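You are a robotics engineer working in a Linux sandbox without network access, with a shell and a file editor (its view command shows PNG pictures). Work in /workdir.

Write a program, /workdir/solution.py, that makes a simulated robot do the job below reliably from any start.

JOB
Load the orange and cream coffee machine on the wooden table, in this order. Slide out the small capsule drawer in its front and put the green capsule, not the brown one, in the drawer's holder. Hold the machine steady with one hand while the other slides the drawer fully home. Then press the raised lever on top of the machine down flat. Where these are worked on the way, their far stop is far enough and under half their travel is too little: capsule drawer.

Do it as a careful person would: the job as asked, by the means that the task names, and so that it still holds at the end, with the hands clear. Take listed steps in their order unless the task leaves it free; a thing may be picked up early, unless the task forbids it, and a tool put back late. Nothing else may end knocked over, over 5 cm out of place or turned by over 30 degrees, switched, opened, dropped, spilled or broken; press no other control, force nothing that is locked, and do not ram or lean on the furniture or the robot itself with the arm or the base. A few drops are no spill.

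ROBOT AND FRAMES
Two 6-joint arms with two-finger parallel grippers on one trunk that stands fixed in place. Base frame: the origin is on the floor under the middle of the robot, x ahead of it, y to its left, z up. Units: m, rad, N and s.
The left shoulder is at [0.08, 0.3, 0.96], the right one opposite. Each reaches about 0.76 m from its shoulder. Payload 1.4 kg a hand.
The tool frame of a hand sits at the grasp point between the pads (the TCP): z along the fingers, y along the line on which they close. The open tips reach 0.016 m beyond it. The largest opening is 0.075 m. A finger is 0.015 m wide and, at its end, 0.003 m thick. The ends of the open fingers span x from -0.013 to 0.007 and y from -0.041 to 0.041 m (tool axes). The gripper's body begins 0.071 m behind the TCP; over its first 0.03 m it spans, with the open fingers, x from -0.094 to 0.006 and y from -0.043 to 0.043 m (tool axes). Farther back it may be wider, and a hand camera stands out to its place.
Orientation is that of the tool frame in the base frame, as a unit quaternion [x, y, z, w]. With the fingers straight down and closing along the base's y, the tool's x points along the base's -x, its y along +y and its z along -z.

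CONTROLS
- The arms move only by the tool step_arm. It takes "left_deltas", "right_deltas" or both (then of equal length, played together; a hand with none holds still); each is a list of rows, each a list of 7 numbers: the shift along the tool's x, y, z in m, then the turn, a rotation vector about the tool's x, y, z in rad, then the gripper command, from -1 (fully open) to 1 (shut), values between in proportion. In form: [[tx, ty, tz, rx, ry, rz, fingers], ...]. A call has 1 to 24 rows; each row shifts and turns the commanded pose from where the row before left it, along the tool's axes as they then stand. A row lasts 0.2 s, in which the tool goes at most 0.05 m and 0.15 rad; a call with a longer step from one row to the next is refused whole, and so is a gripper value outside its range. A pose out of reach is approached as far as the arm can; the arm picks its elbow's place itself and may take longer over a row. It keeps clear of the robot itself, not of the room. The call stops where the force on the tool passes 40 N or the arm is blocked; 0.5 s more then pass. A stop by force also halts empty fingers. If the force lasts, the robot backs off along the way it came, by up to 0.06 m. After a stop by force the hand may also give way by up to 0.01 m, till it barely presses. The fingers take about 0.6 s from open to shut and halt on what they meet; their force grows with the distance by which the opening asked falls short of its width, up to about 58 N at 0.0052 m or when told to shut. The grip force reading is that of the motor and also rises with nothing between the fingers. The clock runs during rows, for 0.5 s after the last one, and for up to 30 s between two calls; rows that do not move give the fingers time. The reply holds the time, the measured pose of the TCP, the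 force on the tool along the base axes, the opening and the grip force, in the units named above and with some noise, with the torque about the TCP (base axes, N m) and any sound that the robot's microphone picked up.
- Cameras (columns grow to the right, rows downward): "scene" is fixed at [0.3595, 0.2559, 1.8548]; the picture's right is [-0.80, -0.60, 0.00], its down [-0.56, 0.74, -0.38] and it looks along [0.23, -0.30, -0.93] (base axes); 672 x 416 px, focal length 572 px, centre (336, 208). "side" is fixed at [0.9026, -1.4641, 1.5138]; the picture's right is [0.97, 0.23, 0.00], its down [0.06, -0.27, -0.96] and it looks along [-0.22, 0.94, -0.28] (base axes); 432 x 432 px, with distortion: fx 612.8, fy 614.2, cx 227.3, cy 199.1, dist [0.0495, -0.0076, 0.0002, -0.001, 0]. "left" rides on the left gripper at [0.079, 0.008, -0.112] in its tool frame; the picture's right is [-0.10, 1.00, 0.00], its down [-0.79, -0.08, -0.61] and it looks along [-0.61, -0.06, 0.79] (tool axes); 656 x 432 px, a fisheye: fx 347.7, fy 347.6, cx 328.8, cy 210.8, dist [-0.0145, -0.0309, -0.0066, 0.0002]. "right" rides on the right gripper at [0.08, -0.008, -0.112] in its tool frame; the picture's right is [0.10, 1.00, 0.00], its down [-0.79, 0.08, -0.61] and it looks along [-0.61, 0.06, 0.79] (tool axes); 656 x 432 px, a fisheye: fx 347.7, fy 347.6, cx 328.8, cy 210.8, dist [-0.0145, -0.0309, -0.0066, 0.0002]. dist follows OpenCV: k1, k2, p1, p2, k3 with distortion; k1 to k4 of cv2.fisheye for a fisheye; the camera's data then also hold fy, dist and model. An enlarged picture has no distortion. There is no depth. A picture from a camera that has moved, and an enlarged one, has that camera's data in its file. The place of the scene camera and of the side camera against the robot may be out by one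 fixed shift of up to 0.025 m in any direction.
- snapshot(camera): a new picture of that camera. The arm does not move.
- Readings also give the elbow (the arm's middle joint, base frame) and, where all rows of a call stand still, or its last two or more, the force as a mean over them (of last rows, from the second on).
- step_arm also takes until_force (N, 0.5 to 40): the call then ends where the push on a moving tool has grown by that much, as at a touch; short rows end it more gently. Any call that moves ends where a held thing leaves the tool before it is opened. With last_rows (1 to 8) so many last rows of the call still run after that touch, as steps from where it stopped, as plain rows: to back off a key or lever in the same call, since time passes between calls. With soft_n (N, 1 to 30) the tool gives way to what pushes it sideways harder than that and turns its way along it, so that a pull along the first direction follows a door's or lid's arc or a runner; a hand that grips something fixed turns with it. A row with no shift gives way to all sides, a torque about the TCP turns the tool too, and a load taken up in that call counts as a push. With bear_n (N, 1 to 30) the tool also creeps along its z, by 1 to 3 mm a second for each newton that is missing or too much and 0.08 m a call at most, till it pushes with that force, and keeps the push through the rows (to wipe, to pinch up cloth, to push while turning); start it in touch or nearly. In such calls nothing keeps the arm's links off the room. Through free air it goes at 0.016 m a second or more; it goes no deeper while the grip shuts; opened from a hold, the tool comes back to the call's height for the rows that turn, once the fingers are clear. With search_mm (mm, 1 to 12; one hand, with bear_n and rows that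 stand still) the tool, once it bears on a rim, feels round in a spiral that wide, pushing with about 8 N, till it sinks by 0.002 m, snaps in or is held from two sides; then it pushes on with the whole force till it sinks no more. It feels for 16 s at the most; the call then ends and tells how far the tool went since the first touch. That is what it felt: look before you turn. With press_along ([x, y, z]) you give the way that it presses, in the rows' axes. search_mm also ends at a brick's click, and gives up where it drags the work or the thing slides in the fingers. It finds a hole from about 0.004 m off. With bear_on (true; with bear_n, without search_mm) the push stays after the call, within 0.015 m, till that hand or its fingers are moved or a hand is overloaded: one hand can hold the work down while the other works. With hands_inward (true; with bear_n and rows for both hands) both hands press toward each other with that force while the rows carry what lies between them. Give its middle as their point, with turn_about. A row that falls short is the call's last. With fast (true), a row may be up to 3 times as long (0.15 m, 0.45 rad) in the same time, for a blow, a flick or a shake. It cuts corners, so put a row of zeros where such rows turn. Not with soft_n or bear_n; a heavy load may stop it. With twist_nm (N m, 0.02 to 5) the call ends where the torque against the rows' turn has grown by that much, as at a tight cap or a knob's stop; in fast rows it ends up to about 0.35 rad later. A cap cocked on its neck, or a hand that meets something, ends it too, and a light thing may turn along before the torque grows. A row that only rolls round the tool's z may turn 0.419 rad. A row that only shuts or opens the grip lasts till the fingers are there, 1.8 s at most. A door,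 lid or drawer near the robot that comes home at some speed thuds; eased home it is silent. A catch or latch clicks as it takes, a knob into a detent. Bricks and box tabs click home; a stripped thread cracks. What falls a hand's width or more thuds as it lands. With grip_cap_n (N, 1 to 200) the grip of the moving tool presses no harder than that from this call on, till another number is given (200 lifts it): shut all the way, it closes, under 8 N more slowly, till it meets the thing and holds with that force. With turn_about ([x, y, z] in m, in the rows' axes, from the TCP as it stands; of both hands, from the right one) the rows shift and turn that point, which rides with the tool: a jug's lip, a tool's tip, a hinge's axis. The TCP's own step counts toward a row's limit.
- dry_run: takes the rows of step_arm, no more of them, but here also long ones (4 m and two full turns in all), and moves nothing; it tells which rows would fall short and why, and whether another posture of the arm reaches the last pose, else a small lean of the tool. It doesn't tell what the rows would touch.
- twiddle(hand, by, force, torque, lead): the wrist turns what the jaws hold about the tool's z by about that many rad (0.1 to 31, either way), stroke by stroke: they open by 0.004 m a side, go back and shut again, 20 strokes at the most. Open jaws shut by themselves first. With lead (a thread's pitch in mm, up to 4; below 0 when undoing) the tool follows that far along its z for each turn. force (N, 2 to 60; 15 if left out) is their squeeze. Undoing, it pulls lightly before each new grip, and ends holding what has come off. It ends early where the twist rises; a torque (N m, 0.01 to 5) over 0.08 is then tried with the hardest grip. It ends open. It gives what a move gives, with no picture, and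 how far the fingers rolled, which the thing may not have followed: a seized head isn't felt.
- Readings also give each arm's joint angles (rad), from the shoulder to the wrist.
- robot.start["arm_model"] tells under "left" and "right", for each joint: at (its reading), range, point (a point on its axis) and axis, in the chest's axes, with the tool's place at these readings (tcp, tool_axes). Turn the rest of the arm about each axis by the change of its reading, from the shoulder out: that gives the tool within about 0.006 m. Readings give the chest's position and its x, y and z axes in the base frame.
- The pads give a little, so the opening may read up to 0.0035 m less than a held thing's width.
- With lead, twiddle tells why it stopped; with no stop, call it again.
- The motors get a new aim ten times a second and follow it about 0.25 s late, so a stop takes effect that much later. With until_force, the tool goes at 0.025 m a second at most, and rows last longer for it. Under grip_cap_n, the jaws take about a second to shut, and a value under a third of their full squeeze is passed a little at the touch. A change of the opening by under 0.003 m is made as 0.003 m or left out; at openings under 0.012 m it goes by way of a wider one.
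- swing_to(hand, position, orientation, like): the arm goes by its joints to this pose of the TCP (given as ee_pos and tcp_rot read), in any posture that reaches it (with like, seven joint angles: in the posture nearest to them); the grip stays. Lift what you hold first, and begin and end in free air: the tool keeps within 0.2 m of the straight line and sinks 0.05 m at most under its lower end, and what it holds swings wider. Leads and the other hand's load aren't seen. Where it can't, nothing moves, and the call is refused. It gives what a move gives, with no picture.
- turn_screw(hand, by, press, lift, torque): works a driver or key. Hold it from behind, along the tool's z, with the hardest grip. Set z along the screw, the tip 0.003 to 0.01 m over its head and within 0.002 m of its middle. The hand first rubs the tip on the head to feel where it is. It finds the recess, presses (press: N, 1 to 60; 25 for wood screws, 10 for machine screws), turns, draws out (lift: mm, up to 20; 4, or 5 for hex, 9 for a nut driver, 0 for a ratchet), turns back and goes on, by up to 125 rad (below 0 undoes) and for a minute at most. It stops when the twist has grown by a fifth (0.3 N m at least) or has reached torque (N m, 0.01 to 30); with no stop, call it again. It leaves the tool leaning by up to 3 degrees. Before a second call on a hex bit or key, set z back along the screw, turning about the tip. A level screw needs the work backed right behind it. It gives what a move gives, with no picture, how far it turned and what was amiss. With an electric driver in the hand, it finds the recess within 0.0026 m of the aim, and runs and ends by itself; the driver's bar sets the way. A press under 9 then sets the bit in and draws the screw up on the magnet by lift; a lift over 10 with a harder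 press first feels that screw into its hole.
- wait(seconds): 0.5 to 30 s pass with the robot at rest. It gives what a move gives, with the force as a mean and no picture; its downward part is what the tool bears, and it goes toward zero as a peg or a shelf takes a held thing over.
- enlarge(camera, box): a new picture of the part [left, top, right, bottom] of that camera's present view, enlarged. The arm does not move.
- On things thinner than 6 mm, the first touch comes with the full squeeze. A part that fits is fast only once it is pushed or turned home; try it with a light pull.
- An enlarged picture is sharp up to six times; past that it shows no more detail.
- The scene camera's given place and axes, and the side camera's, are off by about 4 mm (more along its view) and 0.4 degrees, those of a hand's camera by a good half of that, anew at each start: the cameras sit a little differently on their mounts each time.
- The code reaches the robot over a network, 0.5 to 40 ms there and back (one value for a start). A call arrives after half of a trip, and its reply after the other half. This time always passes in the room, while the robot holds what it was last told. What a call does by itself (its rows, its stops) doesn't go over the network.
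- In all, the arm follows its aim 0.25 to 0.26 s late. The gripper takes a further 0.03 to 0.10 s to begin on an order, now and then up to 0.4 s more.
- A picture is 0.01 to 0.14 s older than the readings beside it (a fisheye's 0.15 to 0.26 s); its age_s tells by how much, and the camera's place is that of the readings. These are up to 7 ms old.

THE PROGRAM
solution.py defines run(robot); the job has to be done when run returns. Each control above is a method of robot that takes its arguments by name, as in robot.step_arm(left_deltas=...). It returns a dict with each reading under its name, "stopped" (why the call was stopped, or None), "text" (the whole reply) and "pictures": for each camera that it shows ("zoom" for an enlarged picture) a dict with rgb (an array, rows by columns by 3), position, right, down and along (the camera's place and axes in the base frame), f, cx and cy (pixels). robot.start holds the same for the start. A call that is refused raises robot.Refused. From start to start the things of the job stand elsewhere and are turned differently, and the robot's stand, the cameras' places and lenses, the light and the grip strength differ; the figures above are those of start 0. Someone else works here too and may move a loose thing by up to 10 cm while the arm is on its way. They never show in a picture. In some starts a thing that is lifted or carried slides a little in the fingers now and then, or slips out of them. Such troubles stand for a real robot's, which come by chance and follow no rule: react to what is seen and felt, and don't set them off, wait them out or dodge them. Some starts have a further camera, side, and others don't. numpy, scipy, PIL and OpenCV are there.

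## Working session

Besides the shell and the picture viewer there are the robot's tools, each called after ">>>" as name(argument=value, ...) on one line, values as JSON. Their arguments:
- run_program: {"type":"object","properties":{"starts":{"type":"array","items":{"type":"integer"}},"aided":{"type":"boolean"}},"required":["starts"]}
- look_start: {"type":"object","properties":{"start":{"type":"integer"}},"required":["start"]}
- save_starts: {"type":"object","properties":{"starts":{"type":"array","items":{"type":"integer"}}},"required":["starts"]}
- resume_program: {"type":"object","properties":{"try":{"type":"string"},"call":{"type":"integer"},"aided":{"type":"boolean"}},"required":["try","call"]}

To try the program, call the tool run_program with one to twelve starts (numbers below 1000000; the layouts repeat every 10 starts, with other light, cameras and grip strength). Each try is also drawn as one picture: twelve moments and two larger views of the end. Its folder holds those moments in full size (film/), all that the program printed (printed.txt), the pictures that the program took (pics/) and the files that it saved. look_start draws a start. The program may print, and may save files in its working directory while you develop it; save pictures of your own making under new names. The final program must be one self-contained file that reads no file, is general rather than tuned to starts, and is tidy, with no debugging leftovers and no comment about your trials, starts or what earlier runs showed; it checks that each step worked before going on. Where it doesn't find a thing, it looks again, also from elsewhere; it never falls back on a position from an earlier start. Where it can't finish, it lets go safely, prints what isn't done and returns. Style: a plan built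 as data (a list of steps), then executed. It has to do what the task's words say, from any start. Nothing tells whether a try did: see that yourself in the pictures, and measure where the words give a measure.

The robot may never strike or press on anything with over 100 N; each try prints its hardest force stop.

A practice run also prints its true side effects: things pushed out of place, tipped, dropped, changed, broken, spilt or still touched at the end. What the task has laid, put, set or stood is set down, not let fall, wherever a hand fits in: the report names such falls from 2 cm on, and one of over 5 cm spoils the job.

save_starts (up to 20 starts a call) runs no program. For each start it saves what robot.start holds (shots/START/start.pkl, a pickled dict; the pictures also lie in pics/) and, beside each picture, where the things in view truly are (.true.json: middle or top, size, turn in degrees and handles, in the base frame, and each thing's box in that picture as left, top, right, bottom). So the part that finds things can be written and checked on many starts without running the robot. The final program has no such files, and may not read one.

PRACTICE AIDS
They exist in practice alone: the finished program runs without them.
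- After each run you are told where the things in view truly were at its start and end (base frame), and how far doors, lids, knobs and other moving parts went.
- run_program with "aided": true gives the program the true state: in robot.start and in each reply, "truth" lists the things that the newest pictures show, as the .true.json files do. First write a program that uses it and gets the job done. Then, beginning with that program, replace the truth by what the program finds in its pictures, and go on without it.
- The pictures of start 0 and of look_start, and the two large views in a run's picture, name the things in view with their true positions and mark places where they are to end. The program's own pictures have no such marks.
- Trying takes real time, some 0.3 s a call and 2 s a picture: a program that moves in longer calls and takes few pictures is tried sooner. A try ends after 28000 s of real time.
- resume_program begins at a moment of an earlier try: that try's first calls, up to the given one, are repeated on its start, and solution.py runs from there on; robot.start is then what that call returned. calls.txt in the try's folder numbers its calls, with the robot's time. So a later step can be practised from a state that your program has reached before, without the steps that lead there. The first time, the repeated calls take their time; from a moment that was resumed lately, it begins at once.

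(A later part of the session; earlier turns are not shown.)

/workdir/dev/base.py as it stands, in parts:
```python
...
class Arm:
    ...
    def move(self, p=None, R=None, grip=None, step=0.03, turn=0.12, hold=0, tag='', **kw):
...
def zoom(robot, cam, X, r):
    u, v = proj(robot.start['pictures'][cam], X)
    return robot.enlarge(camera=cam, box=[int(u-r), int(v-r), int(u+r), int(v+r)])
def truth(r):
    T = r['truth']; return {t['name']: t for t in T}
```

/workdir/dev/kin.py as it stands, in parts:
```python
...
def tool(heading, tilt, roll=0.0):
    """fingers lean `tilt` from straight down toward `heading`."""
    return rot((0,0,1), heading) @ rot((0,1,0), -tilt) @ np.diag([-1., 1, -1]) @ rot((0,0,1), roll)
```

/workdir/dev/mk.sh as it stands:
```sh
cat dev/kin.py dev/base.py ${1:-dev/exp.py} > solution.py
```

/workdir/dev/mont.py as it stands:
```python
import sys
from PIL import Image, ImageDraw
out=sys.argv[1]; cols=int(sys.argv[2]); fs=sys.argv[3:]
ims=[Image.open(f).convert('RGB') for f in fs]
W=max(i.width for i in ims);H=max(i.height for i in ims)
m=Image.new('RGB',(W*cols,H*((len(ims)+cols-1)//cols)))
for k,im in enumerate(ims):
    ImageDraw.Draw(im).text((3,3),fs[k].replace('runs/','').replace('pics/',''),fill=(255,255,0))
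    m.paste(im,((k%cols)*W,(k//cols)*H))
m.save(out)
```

>>> run_program(starts=[6], aided=true)

```text
start 6: the program ran to its end; ended at 104 s after 98 calls; force stops 0; side effects: none; picture: runs/005_start6/film.png
truly, at the start (base frame, m): capsule drawer middle [0.528, -0.011, 0.924], slid to 0.0001 (shut 0.0, open 0.072); coffee capsule middle [0.459, -0.163, 0.764], turned -139.0 degrees; capsule holder top [0.551, -0.003, 0.924], turned -72.0 degrees; capsule coffee machine middle [0.637, 0.025, 0.871], turned -72.0 degrees; piercing lever middle [0.611, 0.016, 1.079], turned to 54.3 degrees (shut 0.0, open 55.0); coffee capsule middle [0.45, -0.24, 0.764], turned -180.0 degrees; crumb of crust middle [0.378, 0.244, 0.753], turned -46.0 degrees; crumb of crust middle [0.425, 0.24, 0.752], turned 180.0 degrees; crumb of crust middle [0.4, 0.224, 0.752], turned -113.0 degrees; crumb of crust middle [0.355, 0.228, 0.751], turned 22.0 degrees; napkin middle [0.427, 0.387, 0.751], its own corners [[0.57, 0.525, 0.751], [0.31, 0.532, 0.753], [0.295, 0.266, 0.751], [0.555, 0.259, 0.752]], 100% lying open; mandarin middle [0.658, 0.27, 0.779], turned 180.0 degrees; short coffee button middle [0.537, 0.033, 0.995], slid to -0.0 (shut 0.0, open 0.002); fruit bowl middle [0.7, 0.27, 0.779], turned -180.0 degrees; long coffee button middle [0.561, -0.041, 0.995], slid to -0.0 (shut 0.0, open 0.002); mandarin middle [0.713, 0.242, 0.778], turned 180.0 degrees
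truly, at the end (base frame, m): capsule drawer middle [0.476, -0.027, 0.924], slid to 0.072 (shut 0.0, open 0.072); coffee capsule middle [0.532, -0.19, 0.765], turned -137.0 degrees; capsule holder top [0.499, -0.021, 0.924], turned -75.0 degrees; capsule coffee machine middle [0.656, 0.02, 0.871], turned -75.0 degrees; piercing lever middle [0.63, 0.013, 1.08], turned to 54.9 degrees (shut 0.0, open 55.0); short coffee button middle [0.557, 0.034, 0.995], slid to -0.0 (shut 0.0, open 0.002); long coffee button middle [0.576, -0.041, 0.995], slid to -0.0 (shut 0.0, open 0.002); crumb of crust middle [0.425, 0.24, 0.752], turned 180.0 degrees; crumb of crust middle [0.4, 0.224, 0.752], turned -113.0 degrees; mandarin middle [0.658, 0.27, 0.779], turned 180.0 degrees; crumb of crust middle [0.378, 0.244, 0.753], turned -46.0 degrees; crumb of crust middle [0.355, 0.228, 0.751], turned 22.0 degrees; mandarin middle [0.713, 0.242, 0.778], turned 180.0 degrees; fruit bowl middle [0.7, 0.27, 0.779], turned -180.0 degrees; coffee machine tank middle [0.777, 0.046, 0.877], turned -165.0 degrees; coffee capsule middle [0.452, -0.244, 0.765], turned 178.0 degrees
truly, parts that move: capsule drawer slides from 0 (shut) to 72 (open) mm: 0.1 at the start, 0.1 to 72 on the way, 72 at the end; piercing lever turns from 0 (shut) to 55 (open) degrees: 54.3 at the start, 52.5 to 55 on the way, 54.9 at the end; short coffee button slides from 0 (shut) to 2 (open) mm: -0 at the start, -0 to -0 on the way, -0 at the end; long coffee button slides from 0 (shut) to 2 (open) mm: -0 at the start, -0 to -0 on the way, -0 at the end
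   [('capsule drawer', [0.476, -0.027, 0.924], 0.072, None), ('capsule coffee', [0.656, 0.02, 0.871], None, -75.0), ('piercing lever', [0.63, 0.013, 1.08], 55.0, None)] [([0.532, -0.19, 0.765], 0)]
 right t 96.8 p [ 0.5259 -0.0098  1.0282] err [ 2.5  2.3 -0.4] rot [ 0.  -0.2  0.3] F [5.6 2.2 1.8] w 0.0146 0.0 stop None {}
       [('capsule drawer', [0.476, -0.027, 0.924], 0.072, None), ('capsule coffee', [0.656, 0.02, 0.871], None, -75.0), ('piercing lever', [0.63, 0.013, 1.08], 55.0, None)] [([0.532, -0.19, 0.765], 0)]
 right t 97.9 p [ 0.5274 -0.009   1.0277] err [ 4.5  3.2 11.7] rot [ 1.2 -1.8  0.2] F [4.4 2.9 2.7] w 0.0146 0.0 stop None {}
       [('capsule drawer', [0.476, -0.027, 0.924], 0.072, None), ('capsule coffee', [0.656, 0.02, 0.871], None, -75.0), ('piercing lever', [0.63, 0.013, 1.08], 55.0, None)] [([0.532, -0.19, 0.765], 0)]
 right t 98.9 p [ 0.5286 -0.008   1.0271] err [ 5.7  4.2 18.6] rot [ 1.9 -3.   0. ] F [5.  2.8 3.4] w 0.0145 0.0 stop None {}
       [('capsule drawer', [0.476, -0.027, 0.924], 0.072, None), ('capsule coffee', [0.656, 0.02, 0.871], None, -75.0), ('piercing lever', [0.63, 0.013, 1.08], 55.0, None)] [([0.532, -0.19, 0.765], 0)]
 right t 99.9 p [ 0.5298 -0.0077  1.0265] err [ 6.9  4.5 25.5] rot [ 2.4 -3.5  0.1] F [2.4 2.  3.7] w 0.0145 0.2 stop None {}
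       [('capsule drawer', [0.476, -0.027, 0.924], 0.072, None), ('capsule coffee', [0.656, 0.02, 0.871], None, -75.0), ('piercing lever', [0.63, 0.013, 1.08], 55.0, None)] [([0.532, -0.19, 0.765], 0)]
 right t 100.8 p [ 0.5309 -0.0064  1.0261] err [ 8.   5.8 32.6] rot [ 3.1 -4.5 -0.1] F [1.  1.1 3.9] w 0.0145 0.1 stop None {}
       [('capsule drawer', [0.476, -0.027, 0.924], 0.072, None), ('capsule coffee', [0.656, 0.02, 0.871], None, -75.0), ('piercing lever', [0.63, 0.013, 1.08], 55.0, None)] [([0.532, -0.19, 0.765], 0)]
 right t 102.0 p [ 0.5242 -0.0123  1.045 ] err [ 1.3 -0.1 -8.5] rot [-0.6  0.5  0.1] F [-0.3 -1.8 -2. ] w 0.0146 0.0 stop None {}
       [('capsule drawer', [0.476, -0.027, 0.924], 0.072, None), ('capsule coffee', [0.656, 0.02, 0.871], None, -75.0), ('piercing lever', [0.63, 0.013, 1.08], 54.9, None)] [([0.532, -0.19, 0.765], 0)]
 right t 103.6 p [ 0.4295 -0.0436  1.0546] err [ 1.6 -0.4  1.1] rot [-0.5  0.4  0.1] F [3.1 1.2 1.4] w 0.0146 0.1 stop None {}
       [('capsule drawer', [0.476, -0.027, 0.924], 0.072, None), ('capsule coffee', [0.656, 0.02, 0.871], None, -75.0), ('piercing lever', [0.63, 0.013, 1.08], 54.9, None)] [([0.532, -0.19, 0.765], 0)]
```

```bash
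cd /workdir; sed -e "s/'capsule drawer'/D/; s/'capsule coffee'/M/; s/'piercing lever'/L/; s/, None//g; s/stop None {}//" runs/005_start6/printed.txt | head -90 | cut -c1-170; ls runs/005_start6/pics/*.png | wc -l
```

```text
 right t 1.6 p [ 0.3986 -0.3026  0.944 ] err [-0.5  0.  -0.4] rot [-0.3  0.4 -0.2] F [5.3 0.1 2.8] w 0.075 0.0 
 right t 4.1 p [ 0.4249 -0.0445  0.9788] err [-5.1 -1.9 -0.2] rot [0.  0.3 0.1] F [-3.1 -4.3 -2.2] w 0.075 0.0 
 right t 5.3 p [ 0.4505 -0.0355  0.9361] err [1.5 0.9 7.1] rot [ 0.5 -0.7 -0.3] F [-1.1  0.8  1.3] w 0.075 0.1 
 right t 6.9 p [ 0.4843 -0.0258  0.9313] err [ 0.2 -0.9  2.3] rot [ 0.3 -0.6 -0.3] F [-2.3 -2.6 -0.1] w 0.075 0.1 
 right t 9.5 p [ 0.4819 -0.0172  0.932 ] err [-2.2  7.7  3. ] rot [ 1.5 -0.1  1.3] F [-1.3  0.7 -0.3] w 0.0435 28.5 
 right t 12.2 p [ 0.4121 -0.038   0.9327] err [ 8.8 13.3  3.7] rot [ 2.1 -1.8  1.4] F [8.9 6.7 0. ] w 0.0435 28.5 
       [(D, [0.46, -0.034, 0.924], 0.072), (M, [0.637, 0.024, 0.871], -72.0), (L, [0.611, 0.015, 1.079], 54.4)] [([0.459, -0.163, 0.764], 0)]
 right t 13.7 p [ 0.4041 -0.0466  0.9273] err [ 0.8  4.7 -1.7] rot [0.5 0.  0.9] F [ 2.2  3.1 -0.6] w 0.075 0.0 
 right t 14.9 p [ 0.3756 -0.0626  0.9676] err [ 0.8 -2.  -1.4] rot [0.2 0.  0.1] F [3.  2.9 1.3] w 0.075 0.0 
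 right t 16.5 p [ 0.4065 -0.1803  0.9604] err [-3.9 -0.6 -3.6] rot [ 0.   0.  -0.2] F [ 0.8  1.1 -1.1] w 0.075 0.0 
 right t 18.3 p [ 0.4214 -0.1761  0.8328] err [-1.1 -0.6  2.8] rot [ 0.3 -0.6 -0.3] F [-1.3 -0.6  1.9] w 0.075 0.1 
       [(D, [0.46, -0.034, 0.924], 0.072), (M, [0.637, 0.024, 0.871], -72.0), (L, [0.611, 0.015, 1.079], 54.4)] [([0.514, -0.183, 0.765], 0)]
       ['1.47 times; it has an f, cx and cy of its own']
 right t 20.3 p [ 0.448  -0.1665  0.7799] err [-4.4 -1.2 -0.1] rot [-0.   0.  -0.1] F [-5.8 -2.1  3.3] w 0.075 0.0 
 right t 26.5 p [ 0.4496 -0.1664  0.7807] err [-2.8 -1.1  0.7] rot [ 0.  -0.1 -0.1] F [-1.7 -0.6  2.3] w 0.0 9.7 
       [(D, [0.46, -0.034, 0.924], 0.072), (M, [0.637, 0.024, 0.871], -72.0), (L, [0.611, 0.015, 1.079], 54.4)] [([0.532, -0.19, 0.765], 0)]
       ['1.47 times; it has an f, cx and cy of its own']
 right t 27.7 p [ 0.4473 -0.1676  0.8027] err [-5.1 -2.3 -7.3] rot [-0.3  0.7 -0.2] F [ 0.7  0.4 -2.1] w 0.0 9.4 
       [(D, [0.46, -0.034, 0.924], 0.072), (M, [0.637, 0.024, 0.871], -72.0), (L, [0.611, 0.015, 1.079], 54.4)] [([0.532, -0.19, 0.765], 0)]
       ['1.47 times; it has an f, cx and cy of its own']
 right t 28.7 p [ 0.4015 -0.1821  0.8063] err [-3.3 -1.3 -3.7] rot [-0.2  0.7 -0.1] F [ 4.9  2.4 -3. ] w 0.0 9.4 
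 right t 30.4 p [ 0.4009 -0.1803  0.9828] err [-3.9  0.5 -7.2] rot [-0.2  0.6  0.1] F [ 0.3 -0.7 -3.8] w 0.0 10.3 
 right t 32.4 p [ 0.4457 -0.0386  0.9796] err [-1.2 -1.6 -0.4] rot [ 0.4 -0.2  0.3] F [-2.9 -4.2 -1.2] w 0.0 9.5 
       [(D, [0.46, -0.034, 0.924], 0.072), (M, [0.637, 0.024, 0.871], -72.0), (L, [0.611, 0.015, 1.079], 54.4)] [([0.532, -0.19, 0.765], 0)]
       ['1.47 times; it has an f, cx and cy of its own']
 right t 33.5 p [ 0.4701 -0.0289  0.966 ] err [-5.3 -1.2  1. ] rot [ 0.2  0.2 -0.1] F [-5.2 -2.9 -1.9] w 0.0 10.1 
       [(D, [0.46, -0.034, 0.924], 0.072), (M, [0.637, 0.024, 0.871], -72.0), (L, [0.611, 0.015, 1.079], 54.4)] [([0.532, -0.19, 0.765], 0)]
       ['1.47 times; it has an f, cx and cy of its own']
 right t 34.5 p [ 0.4734 -0.0273  0.9641] err [-2.   0.4  6.1] rot [ 0.4 -0.3 -0.1] F [0.4 0.8 1.7] w 0.0 9.9 
       [(D, [0.46, -0.034, 0.924], 0.072), (M, [0.637, 0.024, 0.871], -72.0), (L, [0.611, 0.015, 1.079], 54.4)] [([0.532, -0.19, 0.765], 0)]
 right t 35.5 p [ 0.4739 -0.0266  0.9578] err [-1.5  1.1  6.8] rot [ 0.4 -0.4 -0.2] F [0.6 0.2 1.6] w 0.0 9.5 
       [(D, [0.46, -0.034, 0.924], 0.072), (M, [0.637, 0.024, 0.871], -72.0), (L, [0.611, 0.015, 1.079], 54.4)] [([0.532, -0.19, 0.765], 0)]
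 right t 36.4 p [ 0.4755 -0.0248  0.9557] err [ 0.1  2.9 11.7] rot [ 0.9 -1.2 -0.2] F [2.8 2.2 3.8] w 0.0 10.8 
       [(D, [0.463, -0.033, 0.924], 0.0689), (M, [0.637, 0.024, 0.871], -72.0), (L, [0.611, 0.015, 1.079], 54.4)] [([0.532, -0.19, 0.765], 0)]
 right t 37.3 p [ 0.4801 -0.0237  0.9554] err [ 4.7  4.  18.4] rot [ 1.5 -2.2 -0.3] F [0.9 0.9 4.8] w 0.0 9.5 
       [(D, [0.468, -0.032, 0.924], 0.0638), (M, [0.637, 0.024, 0.871], -72.0), (L, [0.611, 0.015, 1.079], 54.4)] [([0.532, -0.19, 0.765], 0)]
 right t 43.5 p [ 0.4818 -0.0174  0.957 ] err [ 6.4 10.3 20. ] rot [ 2.9 -3.1  0.3] F [-0.5  0.6  3.4] w 0.0255 0.0 
       [(D, [0.47, -0.031, 0.924], 0.0616), (M, [0.637, 0.024, 0.871], -72.0), (L, [0.611, 0.015, 1.079], 54.4)] [([0.532, -0.19, 0.765], 0)]
       ['1.47 times; it has an f, cx and cy of its own']
 right t 44.5 p [ 0.4709 -0.019   0.9597] err [ 14.5  14.9 -17.3] rot [ 2.3 -1.2  0.4] F [11.8  8.1 -7.3] w 0.0259 0.1 
 right t 45.9 p [ 0.3833 -0.0528  0.9591] err [  3.    6.  -17.9] rot [ 1.   2.  -0.2] F [ 8.7  6.1 -5.9] w 0.0277 0.0 
       [(D, [0.371, -0.07, 0.924], 0.072), (M, [0.548, -0.012, 0.871], -72.0), (L, [0.522, -0.02, 1.079], 54.4)] [([0.532, -0.19, 0.765], 0)]
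       ['1.47 times; it has an f, cx and cy of its own']
 left t 47.8 p [0.3961 0.3025 1.0032] err [-1.  -0.5 -1. ] rot [0.2 0.4 0.2] F [ 5.2 -1.4  2.5] w 0.0 44.9 
 left t 50.3 p [0.5563 0.1115 1.0916] err [-1.6 -0.4  2.7] rot [-0.  -0.3  0.8] F [-5.5  1.2 -3. ] w 0.0 44.3 
 left t 51.9 p [0.5933 0.0748 1.0233] err [-0.8  0.9  9.1] rot [-0.1 -0.5 -0.1] F [0.3 0.8 1.8] w 0.0 44.7 
 left t 54.0 p [0.5946 0.0742 0.989 ] err [  0.5   0.3 -25.2] rot [-0.1 -0.4 -0. ] F [2.4 0.  1.7] w 0.0 43.9 
       [(D, [0.371, -0.07, 0.924], 0.072), (M, [0.548, -0.012, 0.871], -72.0), (L, [0.522, -0.02, 1.079], 54.4)] [([0.532, -0.19, 0.765], 0)]
 right t 55.6 p [ 0.3884 -0.0507  0.9606] err [15.5 10.5 31.6] rot [ 4.1 -4.8 -0.7] F [0.2 1.6 8.4] w 0.0295 0.1 
 right t 57.3 p [ 0.4163 -0.0427  0.9593] err [ 0.6  4.6 30.3] rot [ 3.1 -2.8 -0.8] F [-11.9  -6.3  10. ] w 0.03 0.0 
 right t 59.7 p [ 0.4183 -0.0434  0.9553] err [ 2.6  3.9 26.3] rot [ 1.7 -3.   0.3] F [-5.9 -3.5  9. ] w 0.0 10.1 
 right t 61.0 p [ 0.4225 -0.0418  0.9546] err [-8.4  0.5 25.6] rot [ 0.8 -1.8  0.5] F [-17.   -9.9   8.3] w 0.0 10.5 
       [(D, [0.409, -0.055, 0.924], 0.0424), (M, [0.558, -0.007, 0.871], -72.0), (L, [0.532, -0.016, 1.079], 54.4)] [([0.532, -0.19, 0.765], 0)]
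   B [0.5953, 0.0748, 0.9743] [-1.0, 0.6, 1.0]
 right t 62.4 p [ 0.4354 -0.0356  0.9545] err [-10.7   1.7  25.5] rot [ 0.5 -1.   1.4] F [-14.5  -6.2   8.2] w 0.0 9.7 
       [(D, [0.422, -0.048, 0.924], 0.0425), (M, [0.571, -0.001, 0.871], -73.0), (L, [0.545, -0.009, 1.079], 54.4)] [([0.532, -0.19, 0.765], 0)]
   B [0.6025, 0.0828, 0.9758] [-0.3, 1.8, 0.9]
 right t 63.7 p [ 0.4473 -0.0301  0.9544] err [-14.    2.3  25.4] rot [ 0.2 -0.7  1.5] F [-13.1  -7.1   8.8] w 0.0 10.5 
       [(D, [0.433, -0.042, 0.924], 0.0427), (M, [0.584, 0.003, 0.871], -73.0), (L, [0.557, -0.005, 1.079], 54.4)] [([0.532, -0.19, 0.765], 0)]
   B [0.6018, 0.0855, 0.9741] [0.0, 1.5, 1.3]
 right t 65.0 p [ 0.4652 -0.0251  0.9547] err [-11.3   2.3  25.7] rot [ 0.6 -1.2  1.1] F [-13.1  -5.4   8.1] w 0.0 10.4 
       [(D, [0.452, -0.037, 0.924], 0.0418), (M, [0.602, 0.007, 0.871], -74.0), (L, [0.575, -0.001, 1.079], 54.4)] [([0.532, -0.19, 0.765], 0)]
   B [0.6005, 0.0837, 0.9741] [-1.0, 2.1, 0.5]
 right t 66.4 p [ 0.4797 -0.0201  0.9547] err [-12.1   2.3  25.7] rot [ 0.5 -1.2  0.7] F [-14.   -6.7   6.4] w 0.0 10.0 
       [(D, [0.467, -0.032, 0.924], 0.0415), (M, [0.616, 0.011, 0.871], -74.0), (L, [0.59, 0.003, 1.079], 54.4)] [([0.532, -0.19, 0.765], 0)]
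   B [0.5999, 0.0829, 0.9737] [-0.5, 1.7, 1.0]
 right t 67.7 p [ 0.4935 -0.0161  0.9545] err [-13.5   1.4  25.5] rot [ 0.4 -0.8  0.6] F [-13.8  -6.8   6. ] w 0.0 10.0 
       [(D, [0.481, -0.027, 0.924], 0.0415), (M, [0.631, 0.014, 0.871], -74.0), (L, [0.604, 0.007, 1.079], 54.4)] [([0.532, -0.19, 0.765], 0)]
   B [0.5996, 0.0825, 0.9736] [-0.4, 0.8, 1.1]
 right t 68.5 p [ 0.4937 -0.0157  0.9558] err [-1.9  5.5 26.8] rot [ 1.1 -2.2  0.5] F [-1.6  1.2  9.1] w 0.0 10.0 
 right t 74.6 p [ 0.4942 -0.0149  0.9564] err [-1.4  6.3 27.4] rot [ 1.5 -2.4  1. ] F [-4.5  0.2  9.1] w 0.0239 0.1 
 right t 76.0 p [ 0.4594 -0.0213  0.9589] err [20.9 18.5 29.9] rot [ 4.1 -6.3  0.7] F [3.  0.7 1.7] w 0.0249 0.1 
       [(D, [0.452, -0.036, 0.924], 0.072), (M, [0.631, 0.014, 0.871], -74.0), (L, [0.604, 0.007, 1.079], 54.4)] [([0.532, -0.19, 0.765], 0)]
B [0.599  0.0821 0.9724] [0.59405242 0.07391379 1.01417722]
 left t 77.0 p [0.5951 0.0812 0.9916] err [  1.    7.3 -52.6] rot [1.1 0.6 1.2] F [-5.9  1.9 -3.3] w 0.0 45.0 
       [(D, [0.452, -0.036, 0.924], 0.072), (M, [0.631, 0.014, 0.871], -74.0), (L, [0.604, 0.007, 1.079], 54.4)] [([0.532, -0.19, 0.765], 0)]
 left t 78.5 p [0.5136 0.1601 0.9941] err [  4.3  -2.7 -50.1] rot [0.2 0.8 0.5] F [ 7.8 -0.6  1. ] w 0.0 44.4 
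 right t 80.3 p [ 0.4182 -0.0478  0.9733] err [-20.3  -8.  -55.7] rot [-4.2  8.8  1.1] F [ -1.7  -1.9 -14. ] w 0.0276 0.1 
 right t 82.0 p [ 0.4792 -0.028   1.1482] err [ -9.2  -4.5 -11.7] rot [-1.2  2.2  0.5] F [-3.9 -3.7 -5.2] w 0.0145 0.0 
 right t 83.7 p [0.5641 0.0038 1.1846] err [-19.3  -3.7  24.7] rot [ 1.3 -1.5  0.8] F [-8.  -3.2  2.3] w 0.0145 0.1 
 right t 85.3 p [0.5631 0.0037 1.1455] err [-18.6  -3.3  10.7] rot [-0.7  1.5  0.8] F [ 0.7  4.3 10.6] w 0.0146 0.1 
       [(D, [0.476, -0.027, 0.924], 0.072), (M, [0.656, 0.02, 0.871], -75.0), (L, [0.63, 0.013, 1.08], 55.0)] [([0.532, -0.19, 0.765], 0)]
 right t 86.4 p [0.5684 0.0055 1.124 ] err [-3.8  1.7 -3.1] rot [-0.3  0.8  0.5] F [2.7 1.6 2.5] w 0.0146 0.0 
       [(D, [0.476, -0.027, 0.924], 0.072), (M, [0.656, 0.02, 0.871], -75.0), (L, [0.63, 0.013, 1.08], 55.0)] [([0.532, -0.19, 0.765], 0)]
 right t 87.7 p [0.563  0.0033 1.1111] err [-0.3  2.4 -7.4] rot [-0.4  0.8  0.4] F [9.  7.6 5.5] w 0.0146 0.1 
       [(D, [0.476, -0.027, 0.924], 0.072), (M, [0.656, 0.02, 0.871], -75.0), (L, [0.63, 0.013, 1.08], 55.0)] [([0.532, -0.19, 0.765], 0)]
 right t 88.8 p [ 5.5650e-01 -3.0000e-04  1.1023e+00] err [ 1.3  1.4 -6.9] rot [-0.6  0.8  0.3] F [5.9 4.3 3.7] w 0.0146 0.1 
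       [(D, [0.476, -0.027, 0.924], 0.072), (M, [0.656, 0.02, 0.871], -75.0), (L, [0.63, 0.013, 1.08], 55.0)] [([0.532, -0.19, 0.765], 0)]
 right t 89.9 p [ 0.5502 -0.0045  1.0922] err [ 2.4 -0.4 -7. ] rot [-0.6  0.8  0.2] F [9. 7. 5.] w 0.0146 0.0 
       [(D, [0.476, -0.027, 0.924], 0.072), (M, [0.656, 0.02, 0.871], -75.0), (L, [0.63, 0.013, 1.08], 55.0)] [([0.532, -0.19, 0.765], 0)]
40
```

View /workdir/runs/005_start6/film.png

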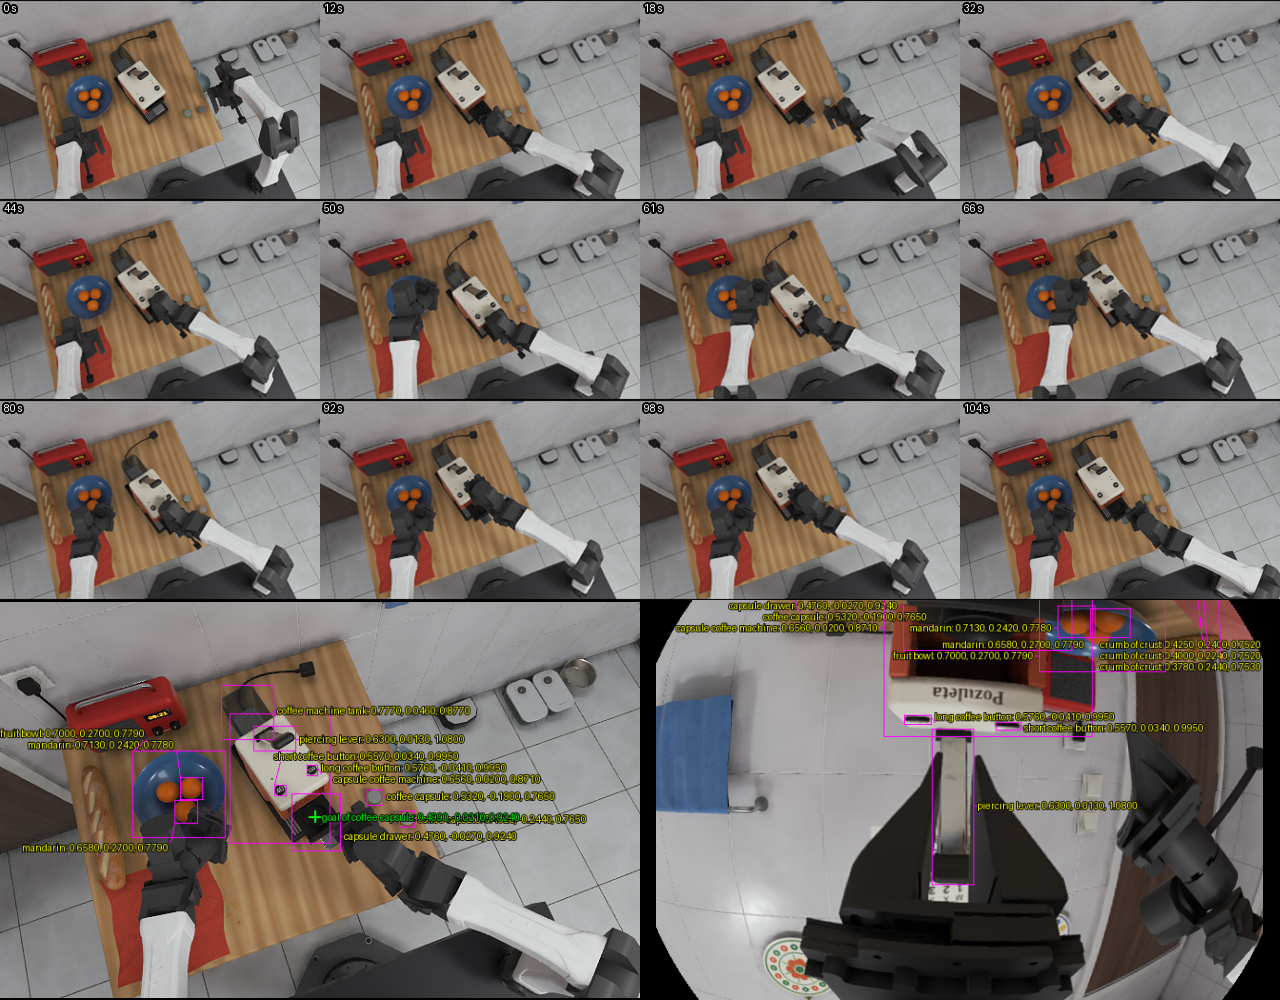

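```bash
cd /workdir; ls runs/005_start6/pics/*.png | grep -v 000_ | head -18 | xargs -n1 basename | tr '\n' ' '; python3 dev/mont.py view/a.png 3 $(ls runs/005_start6/pics/*.png | grep -v 000_ | sed -n '1p;2p;4p;5p;7p;8p')
```

```text
003_zoom.png 006_zoom.png 008_zoom.png 014_zoom.png 015_zoom.png 016_zoom.png 020_zoom.png 022_zoom.png 023_zoom.png 026_zoom.png 027_zoom.png 029_zoom.png 034_zoom.png 036_zoom.png 037_zoom.png 042_zoom.png 043_zoom.png 047_zoom.png 
```

View /workdir/view/a.png

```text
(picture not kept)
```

```bash
cd /workdir; ls . dev runs view; cat > dev/exp.py <<'EOF'
def look(robot, a, box=(128,0,528,400)):
    return robot.enlarge(camera=a.side, box=list(box))
def run(robot):
    T = truth(robot.start)
    h = np.array(T['capsule drawer']['handles'][0]); u = np.array(T['capsule drawer']['axis']); u/=np.linalg.norm(u)
    hd = np.arctan2(-u[1], -u[0]); Z = np.array([0,0,1.]); v = np.cross(Z, u)
    C = np.array(T['capsule coffee machine']['centre']); C[2] = 0
    a = Arm(robot, 'right' if hd > 0.1 else 'left'); b = Arm(robot, 'left' if hd > 0.1 else 'right')
    R = tool(hd, np.radians(45))
    zoom(robot,'side',C+0.92*Z,90); zoom(robot,'scene',C+0.95*Z+0.05*u,80)
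    a.move(a.cp + 0.06*Z, tool(0, 0.5))
    a.move(h + 0.12*u + 0.10*Z, tool(hd, 0.5), hold=1); look(robot, a)
    a.move(h + 0.10*u + 0.04*Z, R, hold=1); look(robot, a)
    a.move(h + 0.04*u + 0.0*Z, R, hold=1); look(robot, a)
    a.move(h + 0.003*u + 0.0*Z, R, step=0.01, hold=1); look(robot, a)
    a.move(grip=1, hold=3, grip_cap_n=30); look(robot, a)
    a.move(a.cp+0.083*u, step=0.008); look(robot, a)
    a.move(grip=-1, hold=3)
    a.move(a.cp+0.03*u+0.04*Z, hold=1); look(robot, a)
    a.move(h+0.06*u+0.07*Z, tool(hd, 0.65), hold=1); look(robot, a)
    a.move(h+0.02*u+0.06*Z, tool(hd, 0.65), hold=1); look(robot, a)
    zoom(robot,'side',a.p+0.08*Z+0.03*u,75)
    a.move(h+0.14*u+0.10*Z, tool(hd, 0.65), hold=1); look(robot, a)
    a.move(np.array([0.35,0.3 if a.side=='left' else -0.3,1.0]), tool(0,0.6))
    zoom(robot,'side',C+0.92*Z+0.04*u,90); zoom(robot,'scene',C+0.95*Z+0.1*u,80)
    for X in (C+0.93*Z+0.18*u, C+1.0*Z+0.03*u, C+1.09*Z+0.03*u, C+0.78*Z+0.08*u, C+0.85*Z-0.08*u): zoom(robot,'side',X,40)
    zoom(robot,'scene',C+0.93*Z+0.18*u,36); zoom(robot,'scene',C+1.0*Z+0.04*u,55)
    zoom(robot,'side',a.p+0.1*Z-0.05*np.array([1,0,0]),90)
    s = 1 if b.side=='left' else -1
    b.move(b.cp+0.12*Z, tool(0,0.7))
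    spot = C + 0.02*u - s*0.048*v + 0.993*Z
    shb = np.array([0.06, 0.3*s, 0]); hb = np.arctan2(*(spot-shb)[1::-1]) - s*0.4
    Rb = tool(hb, np.radians(50))
    b.move(spot+0.05*Z-0.12*Rb[:,2], Rb, hold=1); look(robot, b)
    b.move(spot+0.02*Z-0.07*Rb[:,2], Rb, hold=1); look(robot, b)
    b.move(spot+0.01*Z-0.03*Rb[:,2], Rb, hold=1); look(robot, b)
    zoom(robot,'side',b.p+0.08*Z,90); zoom(robot,'scene',b.p+0.05*Z,130)
    b.move(spot+0.05*Z-0.12*Rb[:,2], Rb)
EOF
sh dev/mk.sh
```

```text
.:
dev
pics
runs
shots
solution.py
start0
view

dev:
base.py
exp.py
kin.py
mk.sh
mont.py
reach.py

runs:
002_start0
003_start1
004_start1
005_start6

view:
a.png
scenes0.png
scenes12.png
scenes18.png
scenes6.png
z.png
```

>>> run_program(starts=[2], aided=true)

```text
start 2: the program crashed; ended at 24 s after 36 calls; force stops 0; side effects: none; picture: runs/006_start2/film.png
truly, at the start (base frame, m): capsule drawer middle [0.488, 0.03, 0.924], slid to 0.0001 (shut 0.0, open 0.072); coffee capsule middle [0.355, -0.065, 0.764], turned -158.0 degrees; capsule holder top [0.511, 0.03, 0.924], turned -90.0 degrees; capsule coffee machine middle [0.602, 0.03, 0.871], turned -90.0 degrees; piercing lever middle [0.575, 0.03, 1.079], turned to 54.4 degrees (shut 0.0, open 55.0); coffee capsule middle [0.35, -0.24, 0.764], turned -180.0 degrees; crumb of crust middle [0.325, 0.24, 0.752], turned 180.0 degrees; napkin middle [0.327, 0.387, 0.751], its own corners [[0.47, 0.525, 0.751], [0.21, 0.532, 0.753], [0.195, 0.266, 0.751], [0.455, 0.259, 0.752]], 100% lying open; crumb of crust middle [0.3, 0.224, 0.752], turned -113.0 degrees; crumb of crust middle [0.278, 0.244, 0.753], turned -46.0 degrees; mandarin middle [0.558, 0.27, 0.779], turned 180.0 degrees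; crumb of crust middle [0.255, 0.228, 0.751], turned 22.0 degrees; fruit bowl middle [0.6, 0.27, 0.779], turned -180.0 degrees; mandarin middle [0.613, 0.242, 0.778], turned 180.0 degrees; mandarin middle [0.622, 0.299, 0.779], turned -179.0 degrees; short coffee button middle [0.51, 0.069, 0.995], slid to -0.0 (shut 0.0, open 0.002)
truly, at the end (base frame, m): capsule drawer middle [0.418, 0.03, 0.924], slid to 0.0699 (shut 0.0, open 0.072); coffee capsule middle [0.355, -0.065, 0.764], turned -158.0 degrees; capsule holder top [0.442, 0.03, 0.924], turned -90.0 degrees; capsule coffee machine middle [0.602, 0.03, 0.871], turned -90.0 degrees; piercing lever middle [0.575, 0.03, 1.079], turned to 54.4 degrees (shut 0.0, open 55.0); coffee capsule middle [0.35, -0.24, 0.764], turned -180.0 degrees; crumb of crust middle [0.325, 0.24, 0.752], turned 180.0 degrees; crumb of crust middle [0.278, 0.244, 0.753], turned -46.0 degrees; crumb of crust middle [0.3, 0.224, 0.752], turned -113.0 degrees; napkin middle [0.327, 0.387, 0.751], its own corners [[0.47, 0.525, 0.751], [0.21, 0.532, 0.753], [0.195, 0.266, 0.751], [0.455, 0.259, 0.752]], 100% lying open; crumb of crust middle [0.255, 0.228, 0.751], turned 22.0 degrees; short coffee button middle [0.51, 0.069, 0.995], slid to -0.0 (shut 0.0, open 0.002); mandarin middle [0.558, 0.27, 0.779], turned 180.0 degrees; long coffee button middle [0.51, -0.009, 0.995], slid to -0.0 (shut 0.0, open 0.002); fruit bowl middle [0.6, 0.27, 0.779], turned -180.0 degrees; mandarin middle [0.613, 0.242, 0.778], turned 180.0 degrees
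truly, parts that move: capsule drawer slides from 0 (shut) to 72 (open) mm: 0.1 at the start, 0.1 to 69.9 on the way, 69.9 at the end; piercing lever turns from 0 (shut) to 55 (open) degrees: 54.4 at the start, 54.4 to 54.4 on the way, 54.4 at the end; short coffee button slides from 0 (shut) to 2 (open) mm: -0 at the start, -0 to -0 on the way, -0 at the end; long coffee button slides from 0 (shut) to 2 (open) mm: -0 at the start, -0 to -0 on the way, -0 at the end
 left t 1.6 p [0.3981 0.2985 0.9434] err [ 0.6 -0.4 -2.1] rot [-0.   0.5 -0.4] F [ 7.1 -0.7  1.3] w 0.0751 0.0 stop None {}
 left t 4.3 p [0.3242 0.0288 1.0305] err [ 0.2 -1.2  1.5] rot [-0.2  0.2 -0.5] F [-5.8  6.4 -4.9] w 0.0751 0.0 stop None {}
 left t 5.8 p [0.345  0.0299 0.9674] err [ 1.  -0.1 -1.6] rot [-0.1  0.6  0.1] F [ 1.   2.9 -1.4] w 0.0751 0.1 stop None {}
 left t 7.1 p [0.4008 0.0336 0.9285] err [-3.2  3.6 -0.5] rot [0.5 0.3 0.3] F [-5.3  4.5 -1.9] w 0.0751 0.0 stop None {}
 left t 8.6 p [0.4354 0.0314 0.9317] err [-5.6  1.4  2.7] rot [ 0.1 -0.   0.3] F [-2.9  3.5 -1. ] w 0.0751 0.0 stop None {}
 left t 11.4 p [0.4356 0.0299 0.9312] err [-5.4 -0.1  2.2] rot [-0.1  0.2 -0.1] F [-2.9  2.  -0.2] w 0.044 26.1 stop None {}
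 left t 14.1 p [0.3639 0.0274 0.9314] err [ 5.9 -2.6  2.4] rot [-0.6 -0.7 -0.1] F [ 4.5 -3.8  0.8] w 0.044 31.4 stop None {}
 left t 15.6 p [0.361  0.0289 0.9292] err [ 3.  -1.1  0.2] rot [-0.3 -0.5 -0.2] F [ 3.1 -2.2  0.1] w 0.0747 0.1 stop None {}
 left t 16.7 p [0.3269 0.0319 0.9622] err [-1.1  1.9 -6.8] rot [ 0.7  0.7 -0.2] F [-0.4  2.8 -3.1] w 0.0747 0.1 stop None {}
 left t 18.1 p [0.3838 0.0298 1.0005] err [-0.2 -0.2  1.5] rot [-0.4 -0.6  0.2] F [-5.4  5.3 -3.8] w 0.0747 0.1 stop None {}
 left t 19.2 p [0.4203 0.0321 0.9905] err [-3.7  2.1  1.5] rot [-0.  -0.1  0.4] F [-3.7  3.  -2.4] w 0.0747 0.0 stop None {}
 left t 21.0 p [0.3071 0.026  1.0266] err [ 3.1 -4.  -2.4] rot [-0.4  0.3 -0.3] F [ 2.1 -3.7  1.5] w 0.0747 0.2 stop None {}
 left t 23.5 p [0.3497 0.2967 1.0046] err [-0.3 -3.3  4.6] rot [-0.  -0.4  0.1] F [-0.4 -0.5  0.1] w 0.0747 0.0 stop None {}
Traceback (most recent call last):
  File "solution.py", line 103, in run
    zoom(robot,'side',a.p+0.1*Z-0.05*np.array([1,0,0]),90)
    ~~~~^^^^^^^^^^^^^^^^^^^^^^^^^^^^^^^^^^^^^^^^^^^^^^^^^^
  File "solution.py", line 73, in zoom
    return robot.enlarge(camera=cam, box=[int(u-r), int(v-r), int(u+r), int(v+r)])
           ~~~~~~~~~~~~~^^^^^^^^^^^^^^^^^^^^^^^^^^^^^^^^^^^^^^^^^^^^^^^^^^^^^^^^^^
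Refused: -18 is not a number from 0 to 432
```

```bash
cd /workdir; sed -i 's/return robot.enlarge(camera=cam, box=.*/H, W = robot.start["pictures"][cam]["rgb"].shape[:2]; u = np.clip(u, r, W-r); v = np.clip(v, r, H-r)\n    return robot.enlarge(camera=cam, box=[int(u-r), int(v-r), int(u+r), int(v+r)])/' dev/base.py; ls runs/006_start2/pics/*.png | grep -v 000_ | xargs -n1 basename | tr '\n' ' '; python3 dev/mont.py view/a.png 4 $(ls runs/006_start2/pics/*.png | grep -v 000_ | sed -n '12p;14p;16p;17p;18p;19p;20p')
```

```text
001_zoom.png 002_zoom.png 005_zoom.png 008_zoom.png 010_zoom.png 012_zoom.png 015_zoom.png 017_zoom.png 021_zoom.png 023_zoom.png 025_zoom.png 026_zoom.png 028_zoom.png 031_zoom.png 032_zoom.png 033_zoom.png 034_zoom.png 035_zoom.png 036_zoom.png 037_zoom.png 038_zoom.png 039_zoom.png 
```

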